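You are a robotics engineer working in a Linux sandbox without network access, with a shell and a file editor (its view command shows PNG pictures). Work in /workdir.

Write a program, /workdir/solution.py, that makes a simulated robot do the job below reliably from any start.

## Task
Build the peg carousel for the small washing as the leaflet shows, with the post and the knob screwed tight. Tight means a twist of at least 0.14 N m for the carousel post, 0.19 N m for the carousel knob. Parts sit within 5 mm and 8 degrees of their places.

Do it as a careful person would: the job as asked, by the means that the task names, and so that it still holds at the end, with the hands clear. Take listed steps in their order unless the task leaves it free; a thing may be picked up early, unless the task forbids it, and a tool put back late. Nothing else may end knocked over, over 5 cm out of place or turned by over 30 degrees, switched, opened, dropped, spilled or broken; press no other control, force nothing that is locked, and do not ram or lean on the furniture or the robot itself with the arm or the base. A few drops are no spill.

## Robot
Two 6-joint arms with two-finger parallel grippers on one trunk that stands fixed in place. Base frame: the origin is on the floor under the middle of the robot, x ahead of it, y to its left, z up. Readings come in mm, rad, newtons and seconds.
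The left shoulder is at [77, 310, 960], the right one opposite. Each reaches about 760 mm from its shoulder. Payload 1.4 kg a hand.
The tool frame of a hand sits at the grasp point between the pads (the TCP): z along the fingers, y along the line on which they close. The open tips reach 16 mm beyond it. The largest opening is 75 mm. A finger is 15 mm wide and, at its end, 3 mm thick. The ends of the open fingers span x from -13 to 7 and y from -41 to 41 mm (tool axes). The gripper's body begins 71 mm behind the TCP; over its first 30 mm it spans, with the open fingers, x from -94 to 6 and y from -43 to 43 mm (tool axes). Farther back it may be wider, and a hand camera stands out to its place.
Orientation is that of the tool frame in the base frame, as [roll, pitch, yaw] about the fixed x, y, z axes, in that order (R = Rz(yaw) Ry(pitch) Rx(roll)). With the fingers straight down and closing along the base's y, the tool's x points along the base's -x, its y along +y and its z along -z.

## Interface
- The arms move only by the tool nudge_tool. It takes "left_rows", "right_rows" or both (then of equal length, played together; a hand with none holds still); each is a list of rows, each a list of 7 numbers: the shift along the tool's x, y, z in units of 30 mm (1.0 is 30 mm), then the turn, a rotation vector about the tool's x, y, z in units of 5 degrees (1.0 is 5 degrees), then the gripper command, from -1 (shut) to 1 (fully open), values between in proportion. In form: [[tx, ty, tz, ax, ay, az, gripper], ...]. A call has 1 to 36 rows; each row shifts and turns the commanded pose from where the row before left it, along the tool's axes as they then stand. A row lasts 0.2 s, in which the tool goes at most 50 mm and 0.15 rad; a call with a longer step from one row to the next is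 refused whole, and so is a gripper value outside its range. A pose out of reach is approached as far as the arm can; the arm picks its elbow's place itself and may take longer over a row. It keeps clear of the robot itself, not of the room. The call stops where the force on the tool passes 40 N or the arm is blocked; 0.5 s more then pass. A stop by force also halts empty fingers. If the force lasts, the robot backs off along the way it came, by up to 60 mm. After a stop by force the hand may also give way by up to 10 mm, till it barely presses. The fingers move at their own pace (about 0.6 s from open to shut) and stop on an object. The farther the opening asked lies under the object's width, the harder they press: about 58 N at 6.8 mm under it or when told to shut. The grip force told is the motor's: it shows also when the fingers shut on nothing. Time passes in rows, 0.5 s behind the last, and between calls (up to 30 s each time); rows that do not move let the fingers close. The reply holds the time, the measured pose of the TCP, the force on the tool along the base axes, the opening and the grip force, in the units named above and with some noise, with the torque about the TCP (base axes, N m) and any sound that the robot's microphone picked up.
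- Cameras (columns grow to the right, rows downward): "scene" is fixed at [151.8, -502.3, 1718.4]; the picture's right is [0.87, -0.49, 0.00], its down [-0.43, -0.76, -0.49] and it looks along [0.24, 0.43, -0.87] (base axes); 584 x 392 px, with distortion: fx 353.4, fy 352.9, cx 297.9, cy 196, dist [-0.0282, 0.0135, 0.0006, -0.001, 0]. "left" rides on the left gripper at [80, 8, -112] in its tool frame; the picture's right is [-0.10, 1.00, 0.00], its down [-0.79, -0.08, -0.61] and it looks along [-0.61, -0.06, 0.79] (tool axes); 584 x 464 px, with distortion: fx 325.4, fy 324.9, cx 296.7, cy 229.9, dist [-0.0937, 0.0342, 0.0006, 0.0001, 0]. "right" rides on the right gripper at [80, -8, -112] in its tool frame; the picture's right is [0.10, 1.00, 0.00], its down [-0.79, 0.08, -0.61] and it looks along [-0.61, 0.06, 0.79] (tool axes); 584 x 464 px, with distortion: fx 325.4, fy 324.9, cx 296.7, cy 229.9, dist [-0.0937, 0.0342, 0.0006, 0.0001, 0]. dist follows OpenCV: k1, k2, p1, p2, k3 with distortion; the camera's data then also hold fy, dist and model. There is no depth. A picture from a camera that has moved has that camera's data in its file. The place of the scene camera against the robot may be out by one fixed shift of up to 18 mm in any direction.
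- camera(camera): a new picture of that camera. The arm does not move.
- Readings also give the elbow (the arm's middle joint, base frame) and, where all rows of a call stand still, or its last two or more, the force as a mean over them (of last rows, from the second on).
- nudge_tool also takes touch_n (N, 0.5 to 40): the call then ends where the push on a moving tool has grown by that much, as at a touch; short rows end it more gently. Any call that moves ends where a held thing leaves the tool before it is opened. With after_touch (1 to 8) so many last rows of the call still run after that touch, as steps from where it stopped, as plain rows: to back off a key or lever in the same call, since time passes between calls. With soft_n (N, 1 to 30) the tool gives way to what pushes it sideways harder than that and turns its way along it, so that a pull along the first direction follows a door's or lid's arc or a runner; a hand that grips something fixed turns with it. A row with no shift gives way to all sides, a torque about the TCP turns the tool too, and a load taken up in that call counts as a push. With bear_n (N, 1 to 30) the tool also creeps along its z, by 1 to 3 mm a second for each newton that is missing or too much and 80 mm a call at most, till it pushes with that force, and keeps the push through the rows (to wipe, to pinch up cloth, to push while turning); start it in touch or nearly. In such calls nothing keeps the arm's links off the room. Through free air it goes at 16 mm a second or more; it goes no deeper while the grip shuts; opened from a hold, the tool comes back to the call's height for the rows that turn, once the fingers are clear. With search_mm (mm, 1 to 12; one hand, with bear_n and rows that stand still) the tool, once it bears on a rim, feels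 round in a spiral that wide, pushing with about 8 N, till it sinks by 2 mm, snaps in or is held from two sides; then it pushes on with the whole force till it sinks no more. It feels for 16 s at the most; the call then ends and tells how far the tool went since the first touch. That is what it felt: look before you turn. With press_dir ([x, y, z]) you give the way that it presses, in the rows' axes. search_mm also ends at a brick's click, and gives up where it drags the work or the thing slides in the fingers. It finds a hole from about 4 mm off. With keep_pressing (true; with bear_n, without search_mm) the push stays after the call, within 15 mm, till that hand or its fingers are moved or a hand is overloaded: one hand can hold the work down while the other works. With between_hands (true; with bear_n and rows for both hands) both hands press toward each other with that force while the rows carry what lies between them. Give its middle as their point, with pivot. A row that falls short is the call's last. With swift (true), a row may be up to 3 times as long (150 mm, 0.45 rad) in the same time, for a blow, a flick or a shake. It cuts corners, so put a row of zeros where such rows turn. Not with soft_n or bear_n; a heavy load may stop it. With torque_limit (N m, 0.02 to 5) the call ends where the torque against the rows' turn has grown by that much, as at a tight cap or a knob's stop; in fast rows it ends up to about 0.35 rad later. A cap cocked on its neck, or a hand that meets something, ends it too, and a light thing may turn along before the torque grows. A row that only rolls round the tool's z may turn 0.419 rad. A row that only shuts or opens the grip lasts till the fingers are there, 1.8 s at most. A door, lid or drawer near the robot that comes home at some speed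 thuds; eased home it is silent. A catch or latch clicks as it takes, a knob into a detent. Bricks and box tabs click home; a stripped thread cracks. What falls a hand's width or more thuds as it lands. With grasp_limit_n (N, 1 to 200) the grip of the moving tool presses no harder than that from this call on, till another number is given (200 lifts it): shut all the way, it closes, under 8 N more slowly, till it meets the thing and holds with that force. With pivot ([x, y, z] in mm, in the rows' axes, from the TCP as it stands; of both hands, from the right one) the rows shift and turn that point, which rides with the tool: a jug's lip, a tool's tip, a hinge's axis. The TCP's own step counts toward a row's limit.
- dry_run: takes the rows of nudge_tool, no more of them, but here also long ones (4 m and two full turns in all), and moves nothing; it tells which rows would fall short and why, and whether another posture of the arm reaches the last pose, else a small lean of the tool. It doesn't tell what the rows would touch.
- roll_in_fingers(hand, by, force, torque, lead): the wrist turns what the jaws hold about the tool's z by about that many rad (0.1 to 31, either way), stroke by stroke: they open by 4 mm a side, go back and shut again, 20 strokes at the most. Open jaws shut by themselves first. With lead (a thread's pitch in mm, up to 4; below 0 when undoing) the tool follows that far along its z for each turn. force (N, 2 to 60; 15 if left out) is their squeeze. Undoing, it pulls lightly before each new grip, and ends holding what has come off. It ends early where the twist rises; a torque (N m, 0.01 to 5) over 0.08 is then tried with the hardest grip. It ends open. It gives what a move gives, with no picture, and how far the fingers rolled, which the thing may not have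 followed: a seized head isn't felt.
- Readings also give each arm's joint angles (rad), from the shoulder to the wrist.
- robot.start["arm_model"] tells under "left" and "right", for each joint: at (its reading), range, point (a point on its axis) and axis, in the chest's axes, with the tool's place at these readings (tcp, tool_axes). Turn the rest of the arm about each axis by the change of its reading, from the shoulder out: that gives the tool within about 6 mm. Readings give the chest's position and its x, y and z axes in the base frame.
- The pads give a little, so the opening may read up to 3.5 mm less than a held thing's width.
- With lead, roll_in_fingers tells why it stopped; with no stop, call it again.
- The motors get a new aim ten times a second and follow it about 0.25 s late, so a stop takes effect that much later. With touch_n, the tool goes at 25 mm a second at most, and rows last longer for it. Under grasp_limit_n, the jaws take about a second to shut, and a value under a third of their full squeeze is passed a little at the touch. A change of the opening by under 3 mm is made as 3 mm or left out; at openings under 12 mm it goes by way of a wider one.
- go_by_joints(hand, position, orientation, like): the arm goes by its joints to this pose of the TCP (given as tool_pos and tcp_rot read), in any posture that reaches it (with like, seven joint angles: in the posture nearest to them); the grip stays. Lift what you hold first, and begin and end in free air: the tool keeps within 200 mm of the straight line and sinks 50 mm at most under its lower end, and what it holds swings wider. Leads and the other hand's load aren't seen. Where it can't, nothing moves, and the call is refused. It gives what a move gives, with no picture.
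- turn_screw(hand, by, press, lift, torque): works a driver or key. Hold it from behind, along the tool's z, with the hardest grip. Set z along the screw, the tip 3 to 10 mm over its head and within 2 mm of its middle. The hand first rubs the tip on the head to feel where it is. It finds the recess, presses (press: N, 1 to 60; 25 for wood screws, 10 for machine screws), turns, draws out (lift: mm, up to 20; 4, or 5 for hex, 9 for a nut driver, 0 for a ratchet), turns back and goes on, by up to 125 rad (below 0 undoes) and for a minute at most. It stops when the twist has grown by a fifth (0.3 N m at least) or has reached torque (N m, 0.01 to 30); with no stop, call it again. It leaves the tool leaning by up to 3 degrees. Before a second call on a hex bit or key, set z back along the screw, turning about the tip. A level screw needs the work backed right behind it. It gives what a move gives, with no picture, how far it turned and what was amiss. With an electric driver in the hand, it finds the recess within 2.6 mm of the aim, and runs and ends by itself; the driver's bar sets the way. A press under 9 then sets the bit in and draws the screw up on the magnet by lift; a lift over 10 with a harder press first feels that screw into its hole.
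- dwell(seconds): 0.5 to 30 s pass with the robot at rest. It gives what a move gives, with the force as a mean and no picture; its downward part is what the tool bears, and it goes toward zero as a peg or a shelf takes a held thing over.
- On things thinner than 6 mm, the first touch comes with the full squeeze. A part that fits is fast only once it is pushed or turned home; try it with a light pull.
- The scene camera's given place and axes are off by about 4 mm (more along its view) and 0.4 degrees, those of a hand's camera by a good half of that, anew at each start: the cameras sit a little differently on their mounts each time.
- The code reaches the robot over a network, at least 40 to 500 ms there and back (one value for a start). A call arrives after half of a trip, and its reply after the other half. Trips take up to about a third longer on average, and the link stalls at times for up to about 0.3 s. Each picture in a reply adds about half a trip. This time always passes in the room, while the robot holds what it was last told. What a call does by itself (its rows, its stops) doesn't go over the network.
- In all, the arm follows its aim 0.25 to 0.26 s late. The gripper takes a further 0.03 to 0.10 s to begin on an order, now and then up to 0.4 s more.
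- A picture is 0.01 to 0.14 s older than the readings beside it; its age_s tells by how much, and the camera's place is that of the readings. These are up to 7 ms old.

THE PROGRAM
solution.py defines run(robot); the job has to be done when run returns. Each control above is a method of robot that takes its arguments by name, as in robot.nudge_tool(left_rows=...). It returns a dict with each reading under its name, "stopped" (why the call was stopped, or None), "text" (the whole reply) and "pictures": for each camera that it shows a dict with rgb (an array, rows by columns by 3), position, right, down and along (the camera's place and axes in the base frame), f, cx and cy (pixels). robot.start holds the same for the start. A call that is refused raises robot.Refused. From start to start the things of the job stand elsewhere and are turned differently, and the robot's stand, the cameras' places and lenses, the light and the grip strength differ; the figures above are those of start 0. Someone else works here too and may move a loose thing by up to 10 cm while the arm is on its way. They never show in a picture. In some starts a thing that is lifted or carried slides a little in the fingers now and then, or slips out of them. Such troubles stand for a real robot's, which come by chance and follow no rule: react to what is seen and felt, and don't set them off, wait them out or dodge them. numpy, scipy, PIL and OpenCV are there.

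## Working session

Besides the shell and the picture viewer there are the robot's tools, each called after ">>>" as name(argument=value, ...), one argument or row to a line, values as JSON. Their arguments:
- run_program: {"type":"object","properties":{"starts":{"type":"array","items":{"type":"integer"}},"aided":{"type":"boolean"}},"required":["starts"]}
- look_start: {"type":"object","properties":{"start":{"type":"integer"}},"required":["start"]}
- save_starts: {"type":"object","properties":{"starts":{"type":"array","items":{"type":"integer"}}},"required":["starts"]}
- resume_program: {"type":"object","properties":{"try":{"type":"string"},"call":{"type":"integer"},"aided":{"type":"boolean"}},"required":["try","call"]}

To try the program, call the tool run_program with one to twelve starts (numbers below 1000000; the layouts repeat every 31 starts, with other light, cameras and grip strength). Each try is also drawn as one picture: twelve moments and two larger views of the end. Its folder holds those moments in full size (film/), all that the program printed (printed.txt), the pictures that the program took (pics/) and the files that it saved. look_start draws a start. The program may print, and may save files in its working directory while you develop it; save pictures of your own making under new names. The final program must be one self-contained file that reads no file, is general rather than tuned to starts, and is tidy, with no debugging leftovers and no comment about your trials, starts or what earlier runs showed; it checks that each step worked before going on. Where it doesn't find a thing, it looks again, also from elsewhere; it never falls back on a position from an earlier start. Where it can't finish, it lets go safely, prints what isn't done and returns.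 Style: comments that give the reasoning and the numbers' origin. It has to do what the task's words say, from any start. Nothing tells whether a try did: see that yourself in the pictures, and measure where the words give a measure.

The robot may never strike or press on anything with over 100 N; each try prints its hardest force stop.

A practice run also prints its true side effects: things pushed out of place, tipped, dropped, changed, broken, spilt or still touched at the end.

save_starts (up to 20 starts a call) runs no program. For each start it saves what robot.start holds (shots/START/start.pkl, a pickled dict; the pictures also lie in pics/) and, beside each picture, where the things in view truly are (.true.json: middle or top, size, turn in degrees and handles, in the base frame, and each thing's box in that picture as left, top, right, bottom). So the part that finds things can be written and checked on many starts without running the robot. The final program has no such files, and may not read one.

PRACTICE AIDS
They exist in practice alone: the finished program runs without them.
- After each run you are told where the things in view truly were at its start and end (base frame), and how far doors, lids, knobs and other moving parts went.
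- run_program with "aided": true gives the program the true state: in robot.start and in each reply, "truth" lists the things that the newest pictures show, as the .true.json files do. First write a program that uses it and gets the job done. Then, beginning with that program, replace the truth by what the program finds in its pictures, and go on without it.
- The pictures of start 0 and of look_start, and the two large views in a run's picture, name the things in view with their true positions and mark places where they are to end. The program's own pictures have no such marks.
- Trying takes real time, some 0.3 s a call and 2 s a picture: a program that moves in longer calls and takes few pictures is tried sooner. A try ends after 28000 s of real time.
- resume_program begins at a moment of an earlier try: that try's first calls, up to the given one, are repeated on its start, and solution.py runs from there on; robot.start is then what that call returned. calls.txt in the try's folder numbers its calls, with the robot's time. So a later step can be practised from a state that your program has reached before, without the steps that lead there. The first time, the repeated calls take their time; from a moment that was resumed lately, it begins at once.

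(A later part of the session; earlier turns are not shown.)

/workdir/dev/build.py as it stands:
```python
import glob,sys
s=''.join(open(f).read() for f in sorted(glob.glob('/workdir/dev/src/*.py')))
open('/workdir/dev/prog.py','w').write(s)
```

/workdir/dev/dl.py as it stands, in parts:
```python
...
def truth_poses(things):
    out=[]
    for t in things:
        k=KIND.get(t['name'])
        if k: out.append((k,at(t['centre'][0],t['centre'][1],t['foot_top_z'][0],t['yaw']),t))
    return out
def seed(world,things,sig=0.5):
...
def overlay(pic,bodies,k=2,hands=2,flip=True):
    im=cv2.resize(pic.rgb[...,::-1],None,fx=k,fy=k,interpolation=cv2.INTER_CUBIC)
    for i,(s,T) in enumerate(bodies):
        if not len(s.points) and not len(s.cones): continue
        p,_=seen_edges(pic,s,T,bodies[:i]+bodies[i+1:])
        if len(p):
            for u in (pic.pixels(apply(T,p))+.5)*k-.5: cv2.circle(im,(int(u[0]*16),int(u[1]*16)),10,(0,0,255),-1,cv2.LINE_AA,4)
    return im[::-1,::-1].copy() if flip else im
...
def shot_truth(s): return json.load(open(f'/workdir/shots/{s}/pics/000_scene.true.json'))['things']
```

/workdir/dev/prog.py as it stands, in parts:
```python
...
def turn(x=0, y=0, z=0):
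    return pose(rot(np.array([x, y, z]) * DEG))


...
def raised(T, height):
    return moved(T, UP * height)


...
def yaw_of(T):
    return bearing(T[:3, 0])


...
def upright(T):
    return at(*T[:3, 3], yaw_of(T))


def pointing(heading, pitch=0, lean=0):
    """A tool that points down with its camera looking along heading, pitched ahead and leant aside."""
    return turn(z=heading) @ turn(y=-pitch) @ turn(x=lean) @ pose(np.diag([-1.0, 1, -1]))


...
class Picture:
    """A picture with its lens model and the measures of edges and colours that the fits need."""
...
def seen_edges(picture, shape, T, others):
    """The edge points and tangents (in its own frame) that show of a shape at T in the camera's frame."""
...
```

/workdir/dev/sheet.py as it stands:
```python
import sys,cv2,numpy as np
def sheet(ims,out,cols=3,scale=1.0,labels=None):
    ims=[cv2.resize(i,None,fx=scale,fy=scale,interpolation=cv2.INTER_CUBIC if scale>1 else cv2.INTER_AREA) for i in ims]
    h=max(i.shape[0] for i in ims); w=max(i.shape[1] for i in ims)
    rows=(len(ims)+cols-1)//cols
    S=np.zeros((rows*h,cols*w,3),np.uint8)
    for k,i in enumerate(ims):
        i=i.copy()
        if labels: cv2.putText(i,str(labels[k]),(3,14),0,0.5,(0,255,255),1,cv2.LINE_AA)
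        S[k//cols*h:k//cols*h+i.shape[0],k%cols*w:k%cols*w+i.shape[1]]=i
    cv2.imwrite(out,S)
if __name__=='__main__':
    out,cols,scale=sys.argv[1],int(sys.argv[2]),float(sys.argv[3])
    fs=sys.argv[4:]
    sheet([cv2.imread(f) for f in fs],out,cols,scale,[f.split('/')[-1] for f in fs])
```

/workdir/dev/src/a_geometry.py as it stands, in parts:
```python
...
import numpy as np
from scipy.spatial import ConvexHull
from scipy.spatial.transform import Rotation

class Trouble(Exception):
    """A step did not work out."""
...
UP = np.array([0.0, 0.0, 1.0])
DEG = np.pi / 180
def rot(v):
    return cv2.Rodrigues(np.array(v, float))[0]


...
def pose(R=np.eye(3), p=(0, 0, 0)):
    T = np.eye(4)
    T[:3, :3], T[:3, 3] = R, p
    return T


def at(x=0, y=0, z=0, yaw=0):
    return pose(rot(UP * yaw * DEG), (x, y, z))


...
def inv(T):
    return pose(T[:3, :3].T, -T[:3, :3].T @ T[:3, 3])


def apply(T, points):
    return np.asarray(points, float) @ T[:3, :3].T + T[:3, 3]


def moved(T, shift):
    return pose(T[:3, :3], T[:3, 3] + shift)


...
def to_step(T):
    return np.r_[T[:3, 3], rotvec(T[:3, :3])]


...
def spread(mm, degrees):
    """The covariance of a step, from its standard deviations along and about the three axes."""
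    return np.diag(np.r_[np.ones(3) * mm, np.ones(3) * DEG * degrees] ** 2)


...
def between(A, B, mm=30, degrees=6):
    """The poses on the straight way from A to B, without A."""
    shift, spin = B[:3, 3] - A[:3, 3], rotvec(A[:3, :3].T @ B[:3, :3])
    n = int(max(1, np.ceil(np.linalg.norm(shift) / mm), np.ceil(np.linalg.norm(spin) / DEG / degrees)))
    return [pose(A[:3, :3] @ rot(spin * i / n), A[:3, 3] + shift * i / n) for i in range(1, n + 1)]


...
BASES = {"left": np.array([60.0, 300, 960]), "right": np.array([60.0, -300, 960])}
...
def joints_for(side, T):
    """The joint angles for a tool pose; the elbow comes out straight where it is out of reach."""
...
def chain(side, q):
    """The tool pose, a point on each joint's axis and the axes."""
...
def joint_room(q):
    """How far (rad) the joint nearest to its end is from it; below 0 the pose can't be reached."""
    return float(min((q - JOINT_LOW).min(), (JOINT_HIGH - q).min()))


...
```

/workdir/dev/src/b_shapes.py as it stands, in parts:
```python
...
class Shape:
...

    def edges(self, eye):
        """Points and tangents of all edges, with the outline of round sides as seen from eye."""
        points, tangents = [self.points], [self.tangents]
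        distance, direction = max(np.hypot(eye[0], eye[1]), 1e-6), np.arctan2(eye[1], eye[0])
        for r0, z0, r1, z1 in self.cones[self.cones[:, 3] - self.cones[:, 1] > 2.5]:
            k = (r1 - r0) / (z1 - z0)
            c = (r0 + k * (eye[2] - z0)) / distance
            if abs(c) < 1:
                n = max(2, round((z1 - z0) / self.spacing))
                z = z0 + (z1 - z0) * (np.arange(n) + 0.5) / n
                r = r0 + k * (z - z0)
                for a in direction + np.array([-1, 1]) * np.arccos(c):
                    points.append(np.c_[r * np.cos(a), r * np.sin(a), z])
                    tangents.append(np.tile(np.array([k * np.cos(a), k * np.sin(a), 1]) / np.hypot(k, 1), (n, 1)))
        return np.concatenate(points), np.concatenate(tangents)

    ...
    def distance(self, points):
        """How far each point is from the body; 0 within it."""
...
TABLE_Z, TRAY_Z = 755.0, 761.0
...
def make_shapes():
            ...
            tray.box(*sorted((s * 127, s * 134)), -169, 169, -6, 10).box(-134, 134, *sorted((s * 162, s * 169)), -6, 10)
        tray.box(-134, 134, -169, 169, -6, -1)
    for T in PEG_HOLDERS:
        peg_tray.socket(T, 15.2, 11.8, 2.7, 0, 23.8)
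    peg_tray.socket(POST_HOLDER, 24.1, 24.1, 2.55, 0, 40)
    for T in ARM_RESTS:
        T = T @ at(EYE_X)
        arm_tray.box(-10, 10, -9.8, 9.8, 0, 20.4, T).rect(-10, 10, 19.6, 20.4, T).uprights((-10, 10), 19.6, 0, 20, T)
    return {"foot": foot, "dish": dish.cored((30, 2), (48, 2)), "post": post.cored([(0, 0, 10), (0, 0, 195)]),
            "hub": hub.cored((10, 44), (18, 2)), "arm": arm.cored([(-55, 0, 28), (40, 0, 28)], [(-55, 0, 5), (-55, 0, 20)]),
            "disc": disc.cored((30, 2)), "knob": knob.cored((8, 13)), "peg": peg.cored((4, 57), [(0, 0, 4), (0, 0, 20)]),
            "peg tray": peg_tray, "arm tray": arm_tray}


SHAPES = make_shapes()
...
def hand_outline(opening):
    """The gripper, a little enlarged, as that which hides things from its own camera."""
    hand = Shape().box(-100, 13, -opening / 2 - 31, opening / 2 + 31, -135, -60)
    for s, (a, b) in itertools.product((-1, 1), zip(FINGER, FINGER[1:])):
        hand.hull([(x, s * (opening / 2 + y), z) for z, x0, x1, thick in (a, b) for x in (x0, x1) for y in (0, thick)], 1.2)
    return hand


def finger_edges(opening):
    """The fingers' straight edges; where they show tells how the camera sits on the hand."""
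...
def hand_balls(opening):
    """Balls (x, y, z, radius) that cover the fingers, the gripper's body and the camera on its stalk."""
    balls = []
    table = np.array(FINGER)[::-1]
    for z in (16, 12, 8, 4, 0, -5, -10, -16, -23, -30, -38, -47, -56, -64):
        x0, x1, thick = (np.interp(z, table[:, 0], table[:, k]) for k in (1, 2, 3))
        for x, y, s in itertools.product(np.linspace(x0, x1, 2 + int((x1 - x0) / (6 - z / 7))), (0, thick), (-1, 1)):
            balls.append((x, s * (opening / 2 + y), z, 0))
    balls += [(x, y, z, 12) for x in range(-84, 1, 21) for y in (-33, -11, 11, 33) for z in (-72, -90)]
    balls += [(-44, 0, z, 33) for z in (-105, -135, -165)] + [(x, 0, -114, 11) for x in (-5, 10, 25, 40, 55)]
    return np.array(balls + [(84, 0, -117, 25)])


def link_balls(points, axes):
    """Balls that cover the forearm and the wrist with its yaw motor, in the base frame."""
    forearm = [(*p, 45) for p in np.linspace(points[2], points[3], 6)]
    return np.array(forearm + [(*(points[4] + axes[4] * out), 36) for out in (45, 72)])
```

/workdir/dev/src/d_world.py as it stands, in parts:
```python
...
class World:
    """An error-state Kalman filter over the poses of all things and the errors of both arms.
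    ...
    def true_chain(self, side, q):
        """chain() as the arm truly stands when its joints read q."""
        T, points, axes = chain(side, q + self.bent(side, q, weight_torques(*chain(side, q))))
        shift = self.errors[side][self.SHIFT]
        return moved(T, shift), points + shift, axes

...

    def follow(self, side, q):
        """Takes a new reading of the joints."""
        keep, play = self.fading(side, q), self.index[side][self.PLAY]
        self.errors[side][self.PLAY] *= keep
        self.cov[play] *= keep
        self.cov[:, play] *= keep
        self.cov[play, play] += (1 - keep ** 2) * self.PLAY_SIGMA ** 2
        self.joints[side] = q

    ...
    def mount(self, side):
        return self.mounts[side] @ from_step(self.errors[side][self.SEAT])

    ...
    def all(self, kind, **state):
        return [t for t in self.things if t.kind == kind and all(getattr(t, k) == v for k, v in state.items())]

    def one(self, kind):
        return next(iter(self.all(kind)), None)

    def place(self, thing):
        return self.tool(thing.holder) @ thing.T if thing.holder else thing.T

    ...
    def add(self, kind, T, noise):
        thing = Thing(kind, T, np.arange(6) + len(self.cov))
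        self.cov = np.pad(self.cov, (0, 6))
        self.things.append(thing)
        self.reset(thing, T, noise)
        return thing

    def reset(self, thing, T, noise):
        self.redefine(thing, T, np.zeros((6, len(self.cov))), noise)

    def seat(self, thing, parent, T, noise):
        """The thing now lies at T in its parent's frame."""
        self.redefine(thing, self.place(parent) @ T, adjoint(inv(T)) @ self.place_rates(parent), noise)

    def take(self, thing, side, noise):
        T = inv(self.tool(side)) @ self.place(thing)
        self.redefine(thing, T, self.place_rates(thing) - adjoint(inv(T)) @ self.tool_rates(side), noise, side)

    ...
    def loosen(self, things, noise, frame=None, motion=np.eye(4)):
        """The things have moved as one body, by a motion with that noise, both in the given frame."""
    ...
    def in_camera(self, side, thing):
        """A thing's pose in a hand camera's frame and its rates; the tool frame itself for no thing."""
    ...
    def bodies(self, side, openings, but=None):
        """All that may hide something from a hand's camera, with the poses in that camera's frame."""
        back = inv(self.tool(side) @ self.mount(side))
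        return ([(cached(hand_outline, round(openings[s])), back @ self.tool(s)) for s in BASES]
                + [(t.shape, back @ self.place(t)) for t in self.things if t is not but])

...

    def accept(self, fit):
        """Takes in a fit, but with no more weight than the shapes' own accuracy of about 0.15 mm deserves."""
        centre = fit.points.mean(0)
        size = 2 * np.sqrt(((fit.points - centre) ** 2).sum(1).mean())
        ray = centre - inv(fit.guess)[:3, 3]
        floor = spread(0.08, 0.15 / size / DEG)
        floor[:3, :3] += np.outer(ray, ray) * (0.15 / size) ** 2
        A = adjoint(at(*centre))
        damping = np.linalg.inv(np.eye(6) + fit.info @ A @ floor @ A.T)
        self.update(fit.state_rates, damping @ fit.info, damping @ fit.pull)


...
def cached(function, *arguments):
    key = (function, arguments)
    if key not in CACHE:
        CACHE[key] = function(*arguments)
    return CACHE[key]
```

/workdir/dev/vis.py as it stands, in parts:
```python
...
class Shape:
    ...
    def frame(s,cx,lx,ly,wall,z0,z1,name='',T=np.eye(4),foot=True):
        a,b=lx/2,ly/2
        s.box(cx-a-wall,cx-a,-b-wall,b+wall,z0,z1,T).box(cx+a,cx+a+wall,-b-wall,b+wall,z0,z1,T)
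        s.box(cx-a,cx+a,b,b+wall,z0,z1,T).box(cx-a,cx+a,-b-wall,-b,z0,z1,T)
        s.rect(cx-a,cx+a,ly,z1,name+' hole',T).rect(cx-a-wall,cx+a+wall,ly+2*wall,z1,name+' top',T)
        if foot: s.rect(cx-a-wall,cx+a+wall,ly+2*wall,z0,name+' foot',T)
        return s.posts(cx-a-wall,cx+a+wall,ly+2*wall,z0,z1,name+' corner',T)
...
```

```bash
cd /workdir/dev; cat > src/e_hands.py <<'EOF'


# ------------------------------------------------------------------------------------- hands

def read_pose(reply, side):
    return pose(Rotation.from_euler("xyz", reply[side + "_tcp_rot"]).as_matrix(), reply[side + "_tool_pos"])


def eased(n):
    """n fractions of a way that begins and ends slowly."""
    t = np.arange(1, n + 1) / n
    return t - 0.7 * np.sin(2 * np.pi * t) / (2 * np.pi)


class Room:
    """What one hand has to keep clear of: the table, the things and the other arm."""

    def __init__(self, hand, ignore=()):
        self.world, self.side, self.other = hand.world, hand.side, hand.other.balls()
        things = [t for t in self.world.things if t not in ignore and t.holder != self.side]
        self.bodies = [(t.shape, inv(self.world.place(t))) for t in things]

    def clearance(self, q, local):
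        """The least gap (mm, up to 40) of an arm whose joints read q and whose hand is these balls."""
        T, points, axes = self.world.true_chain(self.side, q)
        links = link_balls(points, axes)
        centres, radii = np.r_[apply(T, local[:, :3]), links[:, :3]], np.r_[local[:, 3], links[:, 3]]
        gap = min(40.0, (centres[:, 2] - radii).min() - TABLE_Z,
                  (cdist(centres, self.other[:, :3]) - radii[:, None] - self.other[:, 3]).min() - 10)
        for shape, back in self.bodies:
            p = apply(back, centres)
            near = np.linalg.norm(np.maximum(np.maximum(shape.low - p, p - shape.high), 0), axis=1) - radii < gap
            if near.any():
                gap = min(gap, (shape.distance(p[near]) - radii[near]).min())
        return gap


class Hand:
    """One arm. Its poses are true ones; the filter's errors turn them into what has to be commanded."""
    # How far each joint has to come in one direction for its friction's lag to be the same each time:
    # the lag is up to 0.5 degrees either way.
    RUN_UP = np.array([1.1, 1.2, 1.2, 1.6, 1.8, 2.0]) * DEG
    LEVERS = np.array([450, 450, 400, 250, 170, 100])  # mm that the hand goes for a rad of each joint

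    def __init__(self, rig, side):
        self.rig, self.world, self.side = rig, rig.world, side
        self.command = read_pose(rig.reply, side)
        self.asked = 75.0  # the opening that the fingers are told
        self.lag = np.array([0.25, 0.3, 0.25, 0.35, 0.45, 0.5]) * DEG
        self.trim = np.zeros(6)
        self.way = np.ones(6)

    @property
    def other(self):
        return self.rig.hands["left" if self.side == "right" else "right"]

    @property
    def held(self):
        return next((t for t in self.world.things if t.holder == self.side), None)

    def reading(self, name):
        return self.rig.reply[f"{self.side}_{name}"]

    def tool(self):
        return self.world.tool(self.side)

    def joints(self, T):
        return self.world.joints_for(self.side, T)

    def reaches(self, T, spare=0.02):
        return joint_room(self.joints(T)) > spare

    def outline(self, opening=None, load=None):
        """The hand's balls and those of its load (shape, pose in the tool frame), in the tool frame."""
        balls = cached(hand_balls, round(self.reading("opening") if opening is None else opening))
        load = load or (self.held and (self.held.shape, self.held.T))
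        return np.r_[balls, np.c_[apply(load[1], load[0].skin), np.zeros(len(load[0].skin))]] if load else balls

    def balls(self):
        T, points, axes = self.world.true_chain(self.side, self.world.joints[self.side])
        local = self.outline()
        local = np.r_[local[local[:, 3] > 10], local[local[:, 3] <= 10][::6] + [0, 0, 0, 6]]
        return np.r_[np.c_[apply(T, local[:, :3]), local[:, 3]], link_balls(points, axes)]

    # Commands

    def send(self, path, **options):
        """Plays these joint angles, one for each row, and tells why the robot stopped, if it did."""
        poses, last = [], self.command
        for q in path:
            poses += between(last, chain(self.side, q)[0], 46, 8)
            last = poses[-1]
        for first in range(0, len(poses), 36):
            rows = []
            for T in poses[first:first + 36]:
                step = to_step(inv(self.command) @ T)
                rows.append([float(v) for v in (*step[:3] / 30, *step[3:] / DEG / 5, self.asked / 37.5 - 1)])
                self.command = T
            stopped = self.rig.call("nudge_tool", **{self.side + "_rows": rows}, **options)["stopped"]
            if stopped:
                self.command = read_pose(self.rig.reply, self.side)
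                return stopped
        return None

    def commanded(self):
        return joints_for(self.side, self.command)

    def run(self, corners, pace=32, **options):
        """Goes through these joint angles, slowing down at each; pace is the mean mm a row."""
        path, last = [], self.commanded()
        for q in corners:
            n = int(np.ceil(np.linalg.norm((q - last) * self.LEVERS) / pace + 0.01))
            path += [last + t * (q - last) for t in eased(n)]
            last = q
        return self.send(path, **options)

    def set_opening(self, opening, **options):
        self.asked = float(np.clip(opening, 0, 75))
        self.send([self.commanded()], **options)

    def slide(self, T, pace=12, **options):
        """Goes straight to T, with the lag that the joints had at the last arrival."""
        start = self.world.true_chain(self.side, self.commanded() - self.trim)[0]
        return self.send([self.joints(P) + self.trim for P in between(start, T, pace, pace / 3)], **options)

    def arrive(self, T, onward=-UP, point=(0, 0, 0), within=0.4, tries=3):
        """Brings a point of the tool frame to its place at T to within some tenths of a mm.

        Friction leaves each joint behind its command, so each try takes the same run-up, in the way
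        that the joint will go on (onward), and adds what was missing the last time.
        """
        q = self.joints(T)
        way = np.where(self.joints(moved(T, 5 * onward)) - q > -1e-4, 1, -1)
        way = np.where(np.abs(self.joints(moved(T, 5 * onward)) - q) < 0.03 * DEG, self.way, way)
        self.trim += (way - self.way) * self.lag if self.trim.any() else way * self.lag
        self.way = way
        for _ in range(tries):
            aim = q + self.trim
            if self.send([aim - way * self.RUN_UP * k for k in (1, 1, 0.5, 0.15, 0)]):
                raise Trouble("the hand met something")
            self.trim += np.clip(q - self.world.joints[self.side], -1.5 * DEG, 1.5 * DEG)
            miss = np.linalg.norm(apply(self.tool(), point) - apply(T, point))
            if miss < within:
                break
        return miss

    # Ways through the room

    def route(self, goal, local, room):
        """The corners of a clear way to these joint angles: the shortest over poses higher up and farther in."""
        nodes = [self.world.joints[self.side], goal]
        ends = [self.world.true_chain(self.side, q)[0] for q in nodes]
        gaps = [room.clearance(q, local) for q in nodes]
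        for T, up, inward in itertools.product(ends, (0, 35, 80, 140, 220), (-50, 0, 50, 110, 190)):
            out = (T[:3, 3] - BASES[self.side]) * [1, 1, 0]
            radius = np.linalg.norm(out)
            for pitch in (0, 15, 30, 45) if radius - inward > 170 else ():
                q = self.joints(pose(rot(np.cross(out, UP) / radius * pitch * DEG) @ T[:3, :3],
                                     T[:3, 3] + up * UP - inward * out / radius))
                if joint_room(q) > 0.03:
                    nodes += [q] if room.clearance(q, local) > 14 else []
                    break

        def clear(a, b):
            n = int(np.linalg.norm((b - a) * self.LEVERS) / 14) + 2
            for t in sorted(np.arange(1, n) / n, key=lambda t: abs(t - 0.5)):
                q = a + t * (b - a)
                # 14 mm cover the arm's lag and swing; near its ends the way may be as tight as they are.
                needed = min(14, *(g - 1 + 0.15 * np.linalg.norm((q - e) * self.LEVERS) for g, e in zip(gaps, nodes)))
                if room.clearance(q, local) < needed:
                    return False
            return True

        cost, checked = cdist(np.array(nodes) * self.LEVERS, np.array(nodes) * self.LEVERS) + 40, set()
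        while True:
            length, before = dijkstra(cost, indices=1, return_predecessors=True)
            if np.isinf(length[0]):
                return None
            path = [0]
            while path[-1] != 1:
                path.append(before[path[-1]])
            for edge in zip(path, path[1:]):
                if edge not in checked and not clear(*(nodes[i] for i in edge)):
                    cost[edge] = cost[edge[::-1]] = np.inf
                    break
                checked.add(edge)
            else:
                return [nodes[i] for i in path[1:]]

    def travel(self, T, opening=None):
        """Goes to T by a clear way; the fingers take the opening on the way."""
        widest = max(self.reading("opening"), opening or 0)
        local = np.r_[self.outline(), self.outline(widest)] if widest > self.reading("opening") + 3 else self.outline()
        corners = self.route(self.joints(T), local, Room(self)) if self.reaches(T, 0) else None
        if corners is None:
            raise Trouble("there is no clear way for the hand")
        if opening is not None:
            self.asked = opening
        self.trim = np.zeros(6)
        if self.run(corners):
            raise Trouble("the hand met something")


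class Rig:
    """The robot's two hands and cameras, with the filter that is fed by them."""

    def __init__(self, robot):
        self.robot, self.reply = robot, robot.start
        mounts = {s: inv(read_pose(self.reply, s)) @ Picture(self.reply["pictures"][s]).given for s in BASES}
        self.world = World(mounts, {s: joints_for(s, read_pose(self.reply, s)) for s in BASES})
        self.hands = {side: Hand(self, side) for side in BASES}

    def call(self, name, **arguments):
        self.reply = getattr(self.robot, name)(**arguments)
        for side in BASES:
            self.world.follow(side, joints_for(side, read_pose(self.reply, side)))
        return self.reply

    def openings(self):
        return {side: hand.reading("opening") for side, hand in self.hands.items()}

    def shoot(self, hand):
        picture = Picture(self.robot.camera(camera=hand.side)["pictures"][hand.side])
        self.world.follow(hand.side, joints_for(hand.side, picture.given @ inv(self.world.mounts[hand.side])))
        return picture

    def look(self, hand, *focus):
        """Takes a picture and fits the fingers, then the things in focus and the largest others."""
        picture = self.shoot(hand)
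        self.world.see(picture, hand.side, self.openings(), focus)
        return picture
EOF
python3 - <<'EOF'
import re
p='/workdir/dev/src/a_geometry.py'; s=open(p).read()
s=s.replace("from scipy.spatial import ConvexHull\n","from scipy.sparse.csgraph import dijkstra\nfrom scipy.spatial import ConvexHull\nfrom scipy.spatial.distance import cdist\n"); open(p,'w').write(s)
p='/workdir/dev/src/b_shapes.py'; s=open(p).read()
s=s.replace('''    def edges(self, eye):''','''    def finished(self):
        """Notes the body's bounds, and a skin of points about 6 mm apart that stands for it when carried."""
        self.low, self.high = self.corners.min(0), self.corners.max(0)
        points = np.concatenate([self.edges(np.array(eye))[0] for eye in ((900, 0, 0), (0, 900, 0))])
        self.skin = points[np.unique(np.floor(points / 6), axis=0, return_index=True)[1]]
        return self

    def edges(self, eye):''')
s=s.replace('''    return {"foot": foot,''','''    kit = {"foot": foot,''').replace('''            "hub": hub.cored''','''           "hub": hub.cored''').replace('''            "disc": disc.cored''','''           "disc": disc.cored''').replace('''            "peg tray": peg_tray, "arm tray": arm_tray}''','''           "peg tray": peg_tray, "arm tray": arm_tray}
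    return {kind: shape.finished() for kind, shape in kit.items()}''')
s=s.replace('''    balls += [(x, y, z, 12) for''','''    balls = [(x, y, z, max(0, -z / 12)) for x, y, z, _ in balls]  # farther from the tips, more room is left
    balls += [(x, y, z, 15) for''').replace("(-44, 0, z, 33)","(-44, 0, z, 38)").replace("(x, 0, -114, 11)","(x, 0, -114, 15)").replace("(84, 0, -117, 25)","(84, 0, -117, 29)")
open(p,'w').write(s)
p='/workdir/dev/src/d_world.py'; s=open(p).read()
s=s.replace('''    def accept(self, fit):''','''    def see(self, picture, side, openings, focus=()):
        """Fits what a hand camera's picture shows, the largest first, as that narrows the search for the rest."""
        for thing in self.things:
            thing.sight = None
            if thing.holder:
                self.loosen([thing], spread(0.1, 0.15), thing.T @ inv(thing.T))
        held = [(t.shape, self.in_camera(side, t)[0]) for t in self.things if t.holder == side]
        fit = self.fit(picture, side, None, held, shape=finger_edges(openings[side]))
        if fit.quality > 0.6:
            self.accept(fit)
        sizes = {}
        for thing in self.things:
            T = self.in_camera(side, thing)[0]
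            points = seen_edges(picture, thing.shape, T, self.bodies(side, openings, thing))[0]
            if len(points) >= 12:
                sizes[thing] = np.sum(thing.shape.spacing / apply(T, points)[:, 2])
        order = sorted(sizes, key=sizes.get, reverse=True)
        for thing in order[:8] + [t for t in order[8:] if t in focus or t.holder]:
            fit = self.fit(picture, side, thing, self.bodies(side, openings, thing))
            if fit.count >= 12:
                thing.sight = fit.quality > 0.55
                if thing.sight:
                    self.accept(fit)
        picture.pose = self.tool(side) @ self.mount(side)

    def accept(self, fit):''')
open(p,'w').write(s)
EOF
cat > hz.py <<'EOF'
"""dev harness: call counting, checkpoints, logs"""
import os, traceback
from dl import *
class Counted:
    def __init__(s,robot,n=0): s.rb=robot; s.start=robot.start; s.Refused=robot.Refused; s.n=n; s.truth=robot.start.get('truth'); s.pics=0; s.t=robot.start.get('time_s',0)
    def __getattr__(s,name):
        f=getattr(s.rb,name)
        def g(**k):
            s.n+=1; r=f(**k)
            if r.get('truth'): s.truth=r['truth']
            if name=='camera': s.pics+=1
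            s.t=r.get('time_s',s.t)
            if r.get('stopped'): log('STOPPED',r['stopped'])
            return r
        return g
LOG=[None]; RB=[None]; LOOKS=[]
def log(*a):
    if LOG[0] is None: LOG[0]=open('log.txt','w')
    print('[%d %.0fs]'%(RB[0].n,RB[0].t) if RB[0] else '',*a,file=LOG[0],flush=True)
def say(*a): log(*a); print(*a)
_fit=World.fit; _see=World.see; FITS=[]
def fit(s,picture,side,thing,others,*a,**k):
    f=_fit(s,picture,side,thing,others,*a,**k)
    if f.count>=12: FITS.append('%s%s %.2f%s/%.1f'%((thing.kind[:5] if thing else 'fing'),'*' if thing and thing.holder else '',f.quality,'' if f.colour>.6 else '(c%.1f)'%f.colour,np.linalg.norm(f.step[:3])))
    return f
def see(s,picture,side,openings,*a,**k):
    FITS.clear(); r=_see(s,picture,side,openings,*a,**k)
    if RB[0]:
        log('look',len(LOOKS),side,' '.join(FITS)); back=inv(s.tool(side)@s.mount(side))
        LOOKS.append(dict(pic=RB[0].pics,side=side,open=dict(openings),tools={h:back@s.tool(h) for h in BASES},things=[(t.kind,back@s.place(t)) for t in s.things],lens=(picture.focal,picture.centre,picture.dist)))
        cv2.imwrite('look%03d.png'%(len(LOOKS)-1),picture.rgb[...,::-1]); pickle.dump(LOOKS,open('looks.pkl','wb'))
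    return r
World.fit=fit; World.see=see
def checkpoint(obj,name):
    rig=getattr(obj,'rig',obj); rb=rig.robot; rig.robot=None
    pickle.dump((obj,rb.n),open('ck_%s.pkl'%name,'wb')); rig.robot=rb; log('CHECKPOINT',name,rb.n)
def begin(robot,ck=None):
    if ck:
        obj,n=pickle.load(open(ck,'rb')); RB[0]=Counted(robot,n); rig=getattr(obj,'rig',obj); rig.robot=RB[0]
        for t in rig.world.things: t.shape=SHAPES[t.kind]
        return obj
    RB[0]=Counted(robot); return RB[0]
def compare(world,kinds=None):
    out=[]
    for k,T,t in truth_poses(RB[0].truth or []):
        if kinds and k not in kinds or not world.all(k): continue
        c=lambda th:apply(world.place(th),(th.shape.low+th.shape.high)/2)
        th=min(world.all(k),key=lambda th:np.linalg.norm(c(th)-t['centre']))
        out.append('%s %s tilt %s yaw %s d%s'%(k,np.array(t['centre']),t['tilt'],t['yaw'],(c(th)-t['centre']).round(1)))
    return '; '.join(out)
EOF
cat > ov.py <<'EOF'
"""python ov.py RUN out cols scale ids... ; id may be N or N:x,y,w (crop in upright picture); prefix r for raw"""
from dl import *
import glob
run=glob.glob('/workdir/runs/%s*'%sys.argv[1])[0]; L=pickle.load(open(run+'/looks.pkl','rb')); ims=[]; sc=float(sys.argv[3])
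for a in sys.argv[4:]:
    raw=a[0]=='r'; a=a.lstrip('r'); i=int(a.split(':')[0]); i%=len(L); l=L[i]; f,c,d=l['lens']
    P=Picture(dict(rgb=cv2.imread(run+'/look%03d.png'%i)[...,::-1].copy(),f=f[0],fy=f[1],cx=c[0],cy=c[1],dist=d,right=[1,0,0],down=[0,1,0],along=[0,0,1],position=[0,0,0]))
    B=[] if raw else [(hand_outline(l['open'][h]),l['tools'][h]) for h in BASES]+[(SHAPES[k],T) for k,T in l['things']]
    if ':' in a:
        x,y,w=map(int,a.split(':')[1].split(',')); k=max(1,round(584*sc/w)); im=overlay(P,B,k); h=w*464//584
        x=min(max(x-w//2,0),584-w); y=min(max(y-h//2,0),464-h); im=im[k*y:k*(y+h),k*x:k*(x+w)]
    else: im=overlay(P,B,2)
    ims.append(cv2.resize(im,(int(584*sc),int(464*sc)),interpolation=cv2.INTER_AREA))
sheet(ims,'/workdir/v/a.png',int(sys.argv[2]),1,sys.argv[4:])
EOF
python3 build.py; python3 - <<'EOF'
import sys; sys.path.insert(0,'/workdir/dev')
from dl import *
for s in range(31):
    P=truth_poses(shot_truth(s)); g=lambda k:[T for kk,T,t in P if kk==k]
    hub=g('hub')[0]; foot=g('foot')[0]; A=np.array([T[:2,3] for T in g('arm')]); far=A[A[:,0].argmax()]
    post=(hub@at(17,215))[:2,3]; d=lambda p,h:np.linalg.norm(p-BASES[h][:2])
    print(s,'foot',foot[:2,3].astype(int),'hub',hub[:2,3].astype(int),'arms',A.mean(0).astype(int),'dL foot %d fararm %d | post dR %d dL %d'%(d(foot[:2,3],'left'),d(far,'left'),d(post,'right'),d(post,'left')))
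EOF
```

```text
0 foot [521 179] hub [ 375 -236] arms [466 436] dL foot 476 fararm 537 | post dR 530 dL 770
1 foot [477 139] hub [ 330 -222] arms [417 462] dL foot 447 fararm 483 | post dR 483 dL 739
2 foot [453 264] hub [ 345 -109] arms [416 523] dL foot 394 fararm 512 | post dR 530 dL 654
3 foot [567 119] hub [ 381 -249] arms [462 397] dL foot 538 fararm 521 | post dR 532 dL 796
4 foot [465  99] hub [ 320 -273] arms [421 393] dL foot 452 fararm 480 | post dR 474 dL 762
5 foot [428  99] hub [ 350 -258] arms [415 386] dL foot 419 fararm 473 | post dR 506 dL 757
6 foot [468 251] hub [ 350 -144] arms [421 546] dL foot 410 fararm 533 | post dR 528 dL 674
7 foot [556 206] hub [ 389 -193] arms [462 489] dL foot 504 fararm 545 | post dR 553 dL 738
8 foot [504 302] hub [370 -56] arms [470 585] dL foot 444 fararm 592 | post dR 570 dL 645
9 foot [459 286] hub [ 277 -131] arms [360 562] dL foot 399 fararm 484 | post dR 454 dL 627
10 foot [530 133] hub [ 330 -229] arms [420 479] dL foot 498 fararm 498 | post dR 489 dL 725
11 foot [564 205] hub [ 390 -150] arms [464 533] dL foot 512 fararm 556 | post dR 555 dL 726
12 foot [469 252] hub [ 368 -120] arms [471 535] dL foot 411 fararm 569 | post dR 547 dL 681
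13 foot [542 202] hub [ 369 -149] arms [470 500] dL foot 491 fararm 557 | post dR 538 dL 705
14 foot [476 285] hub [394 -82] arms [469 615] dL foot 416 fararm 601 | post dR 587 dL 674
15 foot [480  76] hub [ 329 -271] arms [416 367] dL foot 476 fararm 471 | post dR 482 dL 772
16 foot [561 277] hub [ 390 -128] arms [462 583] dL foot 501 fararm 581 | post dR 570 dL 696
17 foot [578 191] hub [ 396 -197] arms [466 466] dL foot 529 fararm 540 | post dR 561 dL 741
18 foot [523 212] hub [ 377 -190] arms [459 478] dL foot 471 fararm 543 | post dR 539 dL 737
19 foot [484 177] hub [ 325 -170] arms [406 493] dL foot 441 fararm 492 | post dR 495 dL 678
20 foot [431 229] hub [ 320 -186] arms [413 496] dL foot 377 fararm 502 | post dR 484 dL 691
21 foot [450 335] hub [340 -71] arms [417 596] dL foot 391 fararm 554 | post dR 536 dL 631
22 foot [400 225] hub [ 284 -183] arms [366 463] dL foot 348 fararm 447 | post dR 449 dL 667
23 foot [462 225] hub [ 304 -168] arms [370 485] dL foot 408 fararm 458 | post dR 477 dL 657
24 foot [534 205] hub [ 399 -189] arms [458 495] dL foot 483 fararm 540 | post dR 566 dL 735
25 foot [486 181] hub [ 370 -162] arms [465 494] dL foot 442 fararm 551 | post dR 539 dL 708
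26 foot [481 223] hub [ 334 -112] arms [414 569] dL foot 427 fararm 544 | post dR 514 dL 654
27 foot [508 245] hub [ 378 -126] arms [463 535] dL foot 451 fararm 564 | post dR 548 dL 703
28 foot [437 231] hub [ 278 -144] arms [361 532] dL foot 383 fararm 474 | post dR 450 dL 639
29 foot [502 153] hub [ 375 -212] arms [455 402] dL foot 465 fararm 518 | post dR 530 dL 760
30 foot [411 207] hub [ 329 -178] arms [407 503] dL foot 363 fararm 497 | post dR 493 dL 697
```

```bash
cd /workdir/dev; cat > src/f_moves.py <<'EOF'


# --------------------------------------------------------------------------- taking and fitting

# For each round part: the width that is gripped, the height (on the part) of the fingers' lowest
# corner, and how far beyond the TCP the pads meet the part's axis.
ROUND_GRIPS = {"foot": (6.2, 24.8, 12.5), "post": (14, 162, 2), "hub": (24, 29, 8), "disc": (36, 4.5, 12),
               "knob": (34, 3, 9), "peg": (21, 48.5, 10)}
DISH_SLANT = 24.4  # its wall goes out by 10 mm in 22 mm


class Grasp:
    """A hand's pose T in a part's frame, the width that it meets there and how wide it opens for it."""

    def __init__(self, T, width, cost, spare=16):
        self.T, self.width, self.cost, self.opening = T, width, cost, width + spare


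def grasps(thing, pitches=(0, 10, 20, 30, 40, 50, 60)):
    """The ways to take a part that stands upright. Steep hands see more and hang their camera higher."""
    for pitch in pitches:
        if thing.kind == "arm":
            for heading, x, lean in itertools.product((0, 180), (-25, 5), (0, -12, 12, -22, 22)):
                yield Grasp(at(x, 0, 28) @ pointing(heading) @ turn(x=lean, y=-pitch * 0) @ turn(y=pitch) @ at(z=-8),
                            9.7, pitch + 2 * abs(lean))
            continue
        for heading in range(0, 360, 15):
            if thing.kind == "dish":
                for s in (-1, 1):
                    yield Grasp(at(yaw=heading) @ at(0, s * 61.5, 15.5) @ turn(x=-s * DISH_SLANT) @ pointing(0, pitch) @ at(z=-11),
                                2.9, pitch)
            else:
                width, floor, depth = ROUND_GRIPS[thing.kind]
                z = floor + (16 - depth) * np.cos(pitch * DEG) + 6 * np.sin(pitch * DEG)
                yield Grasp(at(z=z) @ pointing(heading, pitch) @ at(z=-depth), width, pitch)


def strain(hand, poses):
    """A cost for these tool poses that grows towards the joints' ends; infinite where one is out of reach."""
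    cost = 0.0
    for T in poses:
        q = hand.world.rough_joints(hand.side, T)
        room = joint_room(q)
        if room < 0.04:
            return np.inf
        cost = max(cost, 2 / room + 8 * q[5] ** 2 + 15 * q[4] ** 2)
    return cost


class Mover:
    """Takes parts and fits them onto or into others."""
    STAND_OFF = 32  # mm that a hand stays back along its fingers before it takes and after it lets go

    def __init__(self, robot):
        self.rig = Rig(robot)
        self.world, self.hands = self.rig.world, self.rig.hands

    def plan(self, things, lift, targets, drop, hands=None, pitches=(0, 10, 20, 30, 40, 50, 60)):
        """The easiest (hand, thing, grasp, target) that is in reach and clear at both ends.

        The thing is drawn up by lift, and comes down by drop onto one of targets(thing): poses in the base frame.
        """
        options = []
        back = at(z=-self.STAND_OFF)
        for hand, thing in itertools.product(hands or self.hands.values(), things):
            places = targets(thing)
            for grasp in grasps(thing, pitches):
                T = thing.T @ grasp.T
                cost = grasp.cost + strain(hand, (T, T @ back, raised(T, lift)))
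                for k, P in enumerate(places if cost < np.inf else ()):
                    options.append((cost + strain(hand, (raised(P @ grasp.T, drop), P @ grasp.T)), hand, thing, grasp, k, P))
        verdicts, rooms = {}, {}

        def clear(hand, thing, grasp, P, height):
            key = hand.side, thing, grasp, P.tobytes()
            if key not in verdicts:
                room = rooms.setdefault((hand.side, thing), Room(hand, [thing]))
                T, local = P @ grasp.T, cached(hand_balls, round(grasp.opening))
                verdicts[key] = all(room.clearance(hand.joints(pose), local) > 0.5
                                    for pose in (T, T @ back, raised(T, height / 2), raised(T, height)))
            return verdicts[key]

        for cost, hand, thing, grasp, k, P in sorted((o for o in options if o[0] < np.inf), key=lambda o: o[0]):
            if clear(hand, thing, grasp, thing.T, lift) and clear(hand, thing, grasp, raised(P, 3), drop):
                return hand, thing, grasp, k
        raise Trouble(f"no hand can carry the {things[0].kind}")

    def grip(self, hand, thing, grasp):
        hand.travel(thing.T @ grasp.T @ at(z=-self.STAND_OFF), grasp.opening + 4)
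        self.rig.look(hand, thing)
        hand.asked = grasp.opening
        hand.arrive(thing.T @ grasp.T @ at(z=-20), hand.tool()[:3, 2], within=1, tries=2)
        self.rig.look(hand, thing)
        hand.slide(thing.T @ grasp.T)
        hand.set_opening(0)
        if abs(hand.reading("opening") - grasp.width + 1) > 3.2:
            raise Trouble(f"the fingers missed the {thing.kind}")
        self.world.take(thing, hand.side, spread(0.7, 1.5))

    def let_go(self, hand, opening):
        hand.set_opening(opening)
        hand.slide(hand.tool() @ at(z=-self.STAND_OFF))

    def align(self, hand, parent, seat, height, point=(0, 0, 0), within=0.35):
        """Brings the held part that high over its seat, till a picture shows its point within the bound."""
        thing = hand.held
        for _ in range(5):
            hand.arrive(parent.T @ raised(seat, height) @ inv(thing.T), point=apply(thing.T, point), within=0.8 * within)
            self.rig.look(hand, parent)
            miss = self.miss(thing, parent, seat, point)
            if np.hypot(miss[0], miss[1]) < within:
                break
        return miss

    def miss(self, thing, parent, seat, point=(0, 0, 0)):
        """Where a part's point is, from where it would be if the part were seated."""
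        return apply(inv(parent.T @ seat) @ self.world.place(thing), point) - point
EOF
python3 - <<'EOF'
p='/workdir/dev/src/d_world.py'; s=open(p).read()
s=s.replace('''    def follow(self, side, q):''','''    def rough_joints(self, side, T):
        e = self.errors[side]
        return joints_for(side, moved(T, -e[self.SHIFT])) - e[self.OFFSET]

    def follow(self, side, q):''')
open(p,'w').write(s)
EOF
python3 build.py
cat > /workdir/solution.py <<'EOF'
import sys; sys.path.insert(0,'/workdir/dev')
from hz import *
_arr=Hand.arrive
def arrive(s,T,onward=-UP,point=(0,0,0),within=.4,tries=3):
    out=[]
    for k in range(tries):
        m=_arr(s,T,onward,point,within,1); out.append(str((apply(s.tool(),point)-apply(T,point)).round(1)))
        if m<within: break
    log('arrive',s.side,' '.join(out),'trim',s.trim/DEG); return m
Hand.arrive=arrive
def run(robot):
    t0=time.time()
    rb=begin(robot); M=Mover(rb); W=M.world; seed(W,rb.truth); L,R=M.hands['left'],M.hands['right']
    for h in (L,R):
        for hd,p in ((0,0),(35 if h is R else -35,25)):
            c=W.one('arm tray' if h is L else 'peg tray').T[:3,3]
            h.travel(pose(pointing(hd,p)[:3,:3],[c[0]-120,c[1],1000 if h is R else 960])); M.rig.look(h)
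    say(compare(W,['foot','hub']))
    foot=W.one('foot'); hub=W.one('hub').T
    goal=at(hub[0,3]+15,hub[1,3]+340,TABLE_Z,yaw_of(foot.T))
    h,_,g,_=M.plan([foot],5,lambda t:[goal],5,[L]); say('foot',h.side,g.cost)
    M.grip(h,foot,g); say('grip',h.reading('opening'),h.reading('grasp_force'),h.reading('contact_force'))
    h.slide(raised(goal@inv(foot.T),0.5),pace=10); say('dragged',h.reading('contact_force'),W.place(foot)[:3,3],goal[:3,3])
    M.rig.look(h,foot); say(compare(W,['foot']))
    P=W.place(foot); W.reset(foot,at(*P[:2,3],TABLE_Z,yaw_of(P)),spread([2,2,.05],[.03,.03,.01]))
    M.let_go(h,25); M.rig.look(h,foot); say(compare(W,['foot']))
    h.travel(pose(pointing(0,10)[:3,:3],[280,450,950]))
    checkpoint(M,'foot')
    dish=W.one('dish'); seats=[at(z=20,yaw=y) for y in range(0,360,15)]
    h,_,g,k=M.plan([dish],30,lambda t:[foot.T@s for s in seats],35); say('dish',h.side,g.cost,k)
    M.grip(h,dish,g); say('grip',h.reading('opening'),h.reading('grasp_force'))
    h.slide(raised(h.tool(),30)); W.loosen([dish],spread(1,3),np.eye(4)); M.rig.look(h); say('in hand',to_step(g.T@dish.T)*[1,1,1,57,57,57])
    h.travel(raised(foot.T@seats[k],35)@inv(dish.T)); M.rig.look(h,foot)
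    say('align',M.align(h,foot,seats[k],7,within=.6))
    h.slide(foot.T@raised(seats[k],-.5)@inv(dish.T),pace=4); M.rig.look(h,foot); say('down',M.miss(dish,foot,seats[k]))
    W.seat(dish,foot,seats[k],spread([1,1,1],[1,1,.01])); M.let_go(h,g.opening); M.rig.look(h,dish,foot); say('dish',M.miss(dish,foot,seats[k]),compare(W,['foot','dish']))
    checkpoint(M,'dish'); say(time.time()-t0)
EOF
```

```text
(no output)
```

>>> run_program(
  starts=[0],
  aided=true,
)

```text
start 0: the program ran to its end; ended at 70 s after 45 calls; force stops 0; side effects: none; picture: runs/006_start0/film.png
truly, at the start (base frame, mm): carousel foot middle [521.0, 179.0, 771.0], turned -175.0 degrees; drip dish middle [576.0, -136.0, 772.0], turned -92.0 degrees; carousel hub middle [375.0, -236.0, 785.0], turned -92.0 degrees; carousel arm middle [357.0, 423.0, 778.0], turned -83.0 degrees; hanging peg middle [356.0, -72.0, 793.0], turned -92.0 degrees; carousel arm middle [401.0, 428.0, 778.0], turned -83.0 degrees; hanging peg middle [354.0, -134.0, 793.0], turned -92.0 degrees; carousel arm middle [445.0, 434.0, 778.0], turned -83.0 degrees; hanging peg middle [418.0, -75.0, 793.0], turned -92.0 degrees; carousel arm middle [488.0, 440.0, 778.0], turned -83.0 degrees; hanging peg middle [416.0, -137.0, 793.0], turned -92.0 degrees; carousel arm middle [532.0, 445.0, 778.0], turned -83.0 degrees; hanging peg middle [480.0, -77.0, 793.0], turned -92.0 degrees; carousel arm middle [576.0, 451.0, 778.0], turned -83.0 degrees; hanging peg middle [467.0, -166.0, 793.0], turned 86.0 degrees; clamp disc middle [489.0, -241.0, 768.0], turned -92.0 degrees
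truly, at the end (base frame, mm): carousel foot middle [439.0, 128.0, 771.0], turned -156.0 degrees; drip dish middle [439.0, 128.0, 786.0], turned -130.0 degrees; carousel hub middle [375.0, -236.0, 785.0], turned -92.0 degrees; carousel arm middle [357.0, 423.0, 778.0], turned -83.0 degrees; hanging peg middle [356.0, -72.0, 793.0], turned -92.0 degrees; carousel arm middle [401.0, 428.0, 778.0], turned -83.0 degrees; hanging peg middle [354.0, -134.0, 793.0], turned -92.0 degrees; carousel arm middle [445.0, 434.0, 778.0], turned -83.0 degrees; hanging peg middle [418.0, -75.0, 793.0], turned -92.0 degrees; carousel arm middle [488.0, 440.0, 778.0], turned -83.0 degrees; hanging peg middle [416.0, -137.0, 793.0], turned -92.0 degrees; hanging peg middle [480.0, -77.0, 793.0], turned -92.0 degrees; carousel arm middle [576.0, 451.0, 778.0], turned -83.0 degrees; hanging peg middle [467.0, -166.0, 793.0], turned 86.0 degrees; clamp disc middle [489.0, -241.0, 768.0], turned -92.0 degrees; carousel post middle [589.0, -262.0, 866.0], turned -92.0 degrees
foot [521. 179. 771.] tilt 0 yaw -175.0 d[-0.4  0.2  0. ]; hub [ 375. -236.  785.] tilt 0 yaw -92.0 d[ 0.   0.2 -0.1]
foot left 0
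grip 7.2 58.3 [4.3, -0.6, 4.6]
dragged [12.3, 8.6, 4.0] [441.9  131.05 756.11] [390.03 104.2  755.  ]
foot [446. 133. 771.] tilt 0 yaw -157.0 d[-7.1 -4.6  0.9]
foot [439. 128. 771.] tilt 0 yaw -156.0 d[-0.2  0.1  0. ]
dish left 0 3
grip 3.4 57.4
in hand [-1.86  0.11  0.24 -1.24 -1.2   2.52]
align [ 0.23 -0.37  6.66]
down [-0.09  0.08  0.37]
dish [-0.22 -0.35  0.29] foot [439. 128. 771.] tilt 0 yaw -156.0 d[0.2 0.4 0. ]; dish [439. 128. 786.] tilt 0 yaw -130.0 d[0.1 0.9 0.3]
89.5831356048584
```

```bash
cd /workdir; cut -c1-220 runs/006_start0/log.txt; cd dev; python3 ov.py 006 3 0.8 5 6 7 9 10 13
```

```text
[2 2s] look 0 left fing 0.77/1.2 foot 0.84/11.4 arm 0.83/4.4 arm 0.76/0.8 arm 0.84/0.5 arm 0.80/0.5 arm 0.74/0.2 arm 0.77/0.2 arm t 0.60/2.1
[4 6s] look 1 left fing 0.82/0.4 arm 0.78/10.2 peg t 0.59/0.6 arm 0.76/0.5 arm 0.87/1.0 arm 0.74/0.1 hub 0.56/0.6 foot 0.82/0.3 arm 0.89/0.2
[6 10s] look 2 right fing 0.76/3.2 hub 0.93/17.1 peg t 0.81/1.2 dish 0.87/0.7 foot 0.84/1.8 disc 0.83/0.5 peg 0.78/0.3 peg 0.70/0.4 peg 0.68/0.2
[8 13s] look 3 right fing 0.78/0.2 peg t 0.82/5.6 dish 0.84/0.3 disc 0.82/0.2 post 0.85/1.5 foot 0.81/0.4 arm 0.81/0.4 arm 0.84/0.1 arm 0.83/0.0
[8 13s] foot [521. 179. 771.] tilt 0 yaw -175.0 d[-0.4  0.2  0. ]; hub [ 375. -236.  785.] tilt 0 yaw -92.0 d[ 0.   0.2 -0.1]
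[8 13s] foot left 0
[10 19s] look 4 left fing 0.51/0.1 foot 0.75/4.0 dish 0.60/2.2 peg t 0.73/0.0
[12 22s] arrive left [-1.7  1.3 -0.1] [ 0.5 -0.8 -0.2] trim [ 0.12 -0.12  0.85 -1.02  0.74  0.53]
[13 22s] look 5 left fing 0.48/0.1 foot 0.77/2.6 dish 0.63/1.9
[15 25s] grip 7.2 58.3 [4.3, -0.6, 4.6]
[16 28s] dragged [12.3, 8.6, 4.0] [441.9  131.05 756.11] [390.03 104.2  755.  ]
[17 28s] look 6 left fing 0.41/0.1 foot* 0.22/2.0 peg t 0.20/4.4 peg 0.27(c0.0)/4.3 dish 0.24/6.5 disc 0.22/3.8 peg 0.60/4.3
[17 28s] foot [446. 133. 771.] tilt 0 yaw -157.0 d[-7.1 -4.6  0.9]
[20 31s] look 7 left fing 0.49/0.1 foot 0.83/6.5 peg t 0.65/0.6 disc 0.58/0.2 peg 0.74/0.7 peg 0.81/0.1 peg 0.79/0.2 peg 0.65/0.2 hub 0.73/0.0
[20 31s] foot [439. 128. 771.] tilt 0 yaw -156.0 d[-0.2  0.1  0. ]
[21 36s] CHECKPOINT foot 21
[21 36s] dish left 0 3
[23 43s] look 8 left fing 0.51/0.1 dish 0.80/4.7 peg t 0.74/0.4 peg 0.75/0.4 foot 0.63/0.6
[25 47s] arrive left [-2.4 -2.   0.4] [ 0.5 -0.6  1.6] trim [ 0.02  0.33  0.1  -0.59  0.59  0.61]
[26 47s] look 9 left fing 0.42/0.1 dish 0.81/0.7 peg t 0.69/0.1 peg 0.72/0.1 foot 0.88/0.2
[28 49s] grip 3.4 57.4
[30 50s] look 10 left fing 0.44/0.1 dish* 0.80/3.3 peg t 0.69/2.8 peg 0.65/0.1
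[30 50s] in hand [-1.86  0.11  0.24 -1.24 -1.2   2.52]
[32 55s] look 11 left fing 0.43/0.1 dish* 0.84/0.1 peg t 0.69/1.2 foot 0.79/1.1 peg 0.78/0.1 peg 0.78/0.1 disc 0.67/0.0 peg 0.44/0.1
[35 60s] arrive left [-2.3  0.3 -0.7] [-0.6 -0.3 -0.2] [0.3 0.1 0.6] trim [-0.2   0.17  0.38 -0.69  0.49  0.85]
[36 60s] look 12 left fing 0.41/0.1 dish* 0.84/0.0 foot 0.57/1.8 peg t 0.75/1.3 peg 0.69/0.1 disc 0.51/0.0
[39 66s] arrive left [-2.7 -0.9 -1.5] [0.3 0.3 0.8] [-0.6  0.2 -0.5] trim [-0.03  0.46 -0.29 -0.18  0.28  0.65]
[40 66s] look 13 left fing 0.42/0.1 dish* 0.85/0.0 foot 0.58/0.4 peg t 0.73/0.3 peg 0.65/0.0 disc 0.57/0.1
[40 66s] align [ 0.23 -0.37  6.66]
[42 67s] look 14 left fing 0.39/0.1 dish* 0.83/0.0 foot 0.61/0.2 peg t 0.74/0.3 peg 0.66/0.0
[42 67s] down [-0.09  0.08  0.37]
[45 69s] look 15 left fing 0.43/0.1 dish 0.90/2.1 foot 0.62/1.2 peg t 0.70/1.3 peg 0.71/0.1 disc 0.36/0.0 peg 0.77/0.0
[45 69s] dish [-0.22 -0.35  0.29] foot [439. 128. 771.] tilt 0 yaw -156.0 d[0.2 0.4 0. ]; dish [439. 128. 786.] tilt 0 yaw -130.0 d[0.1 0.9 0.3]
[45 69s] CHECKPOINT dish 45
[45 69s] 89.5831356048584
```

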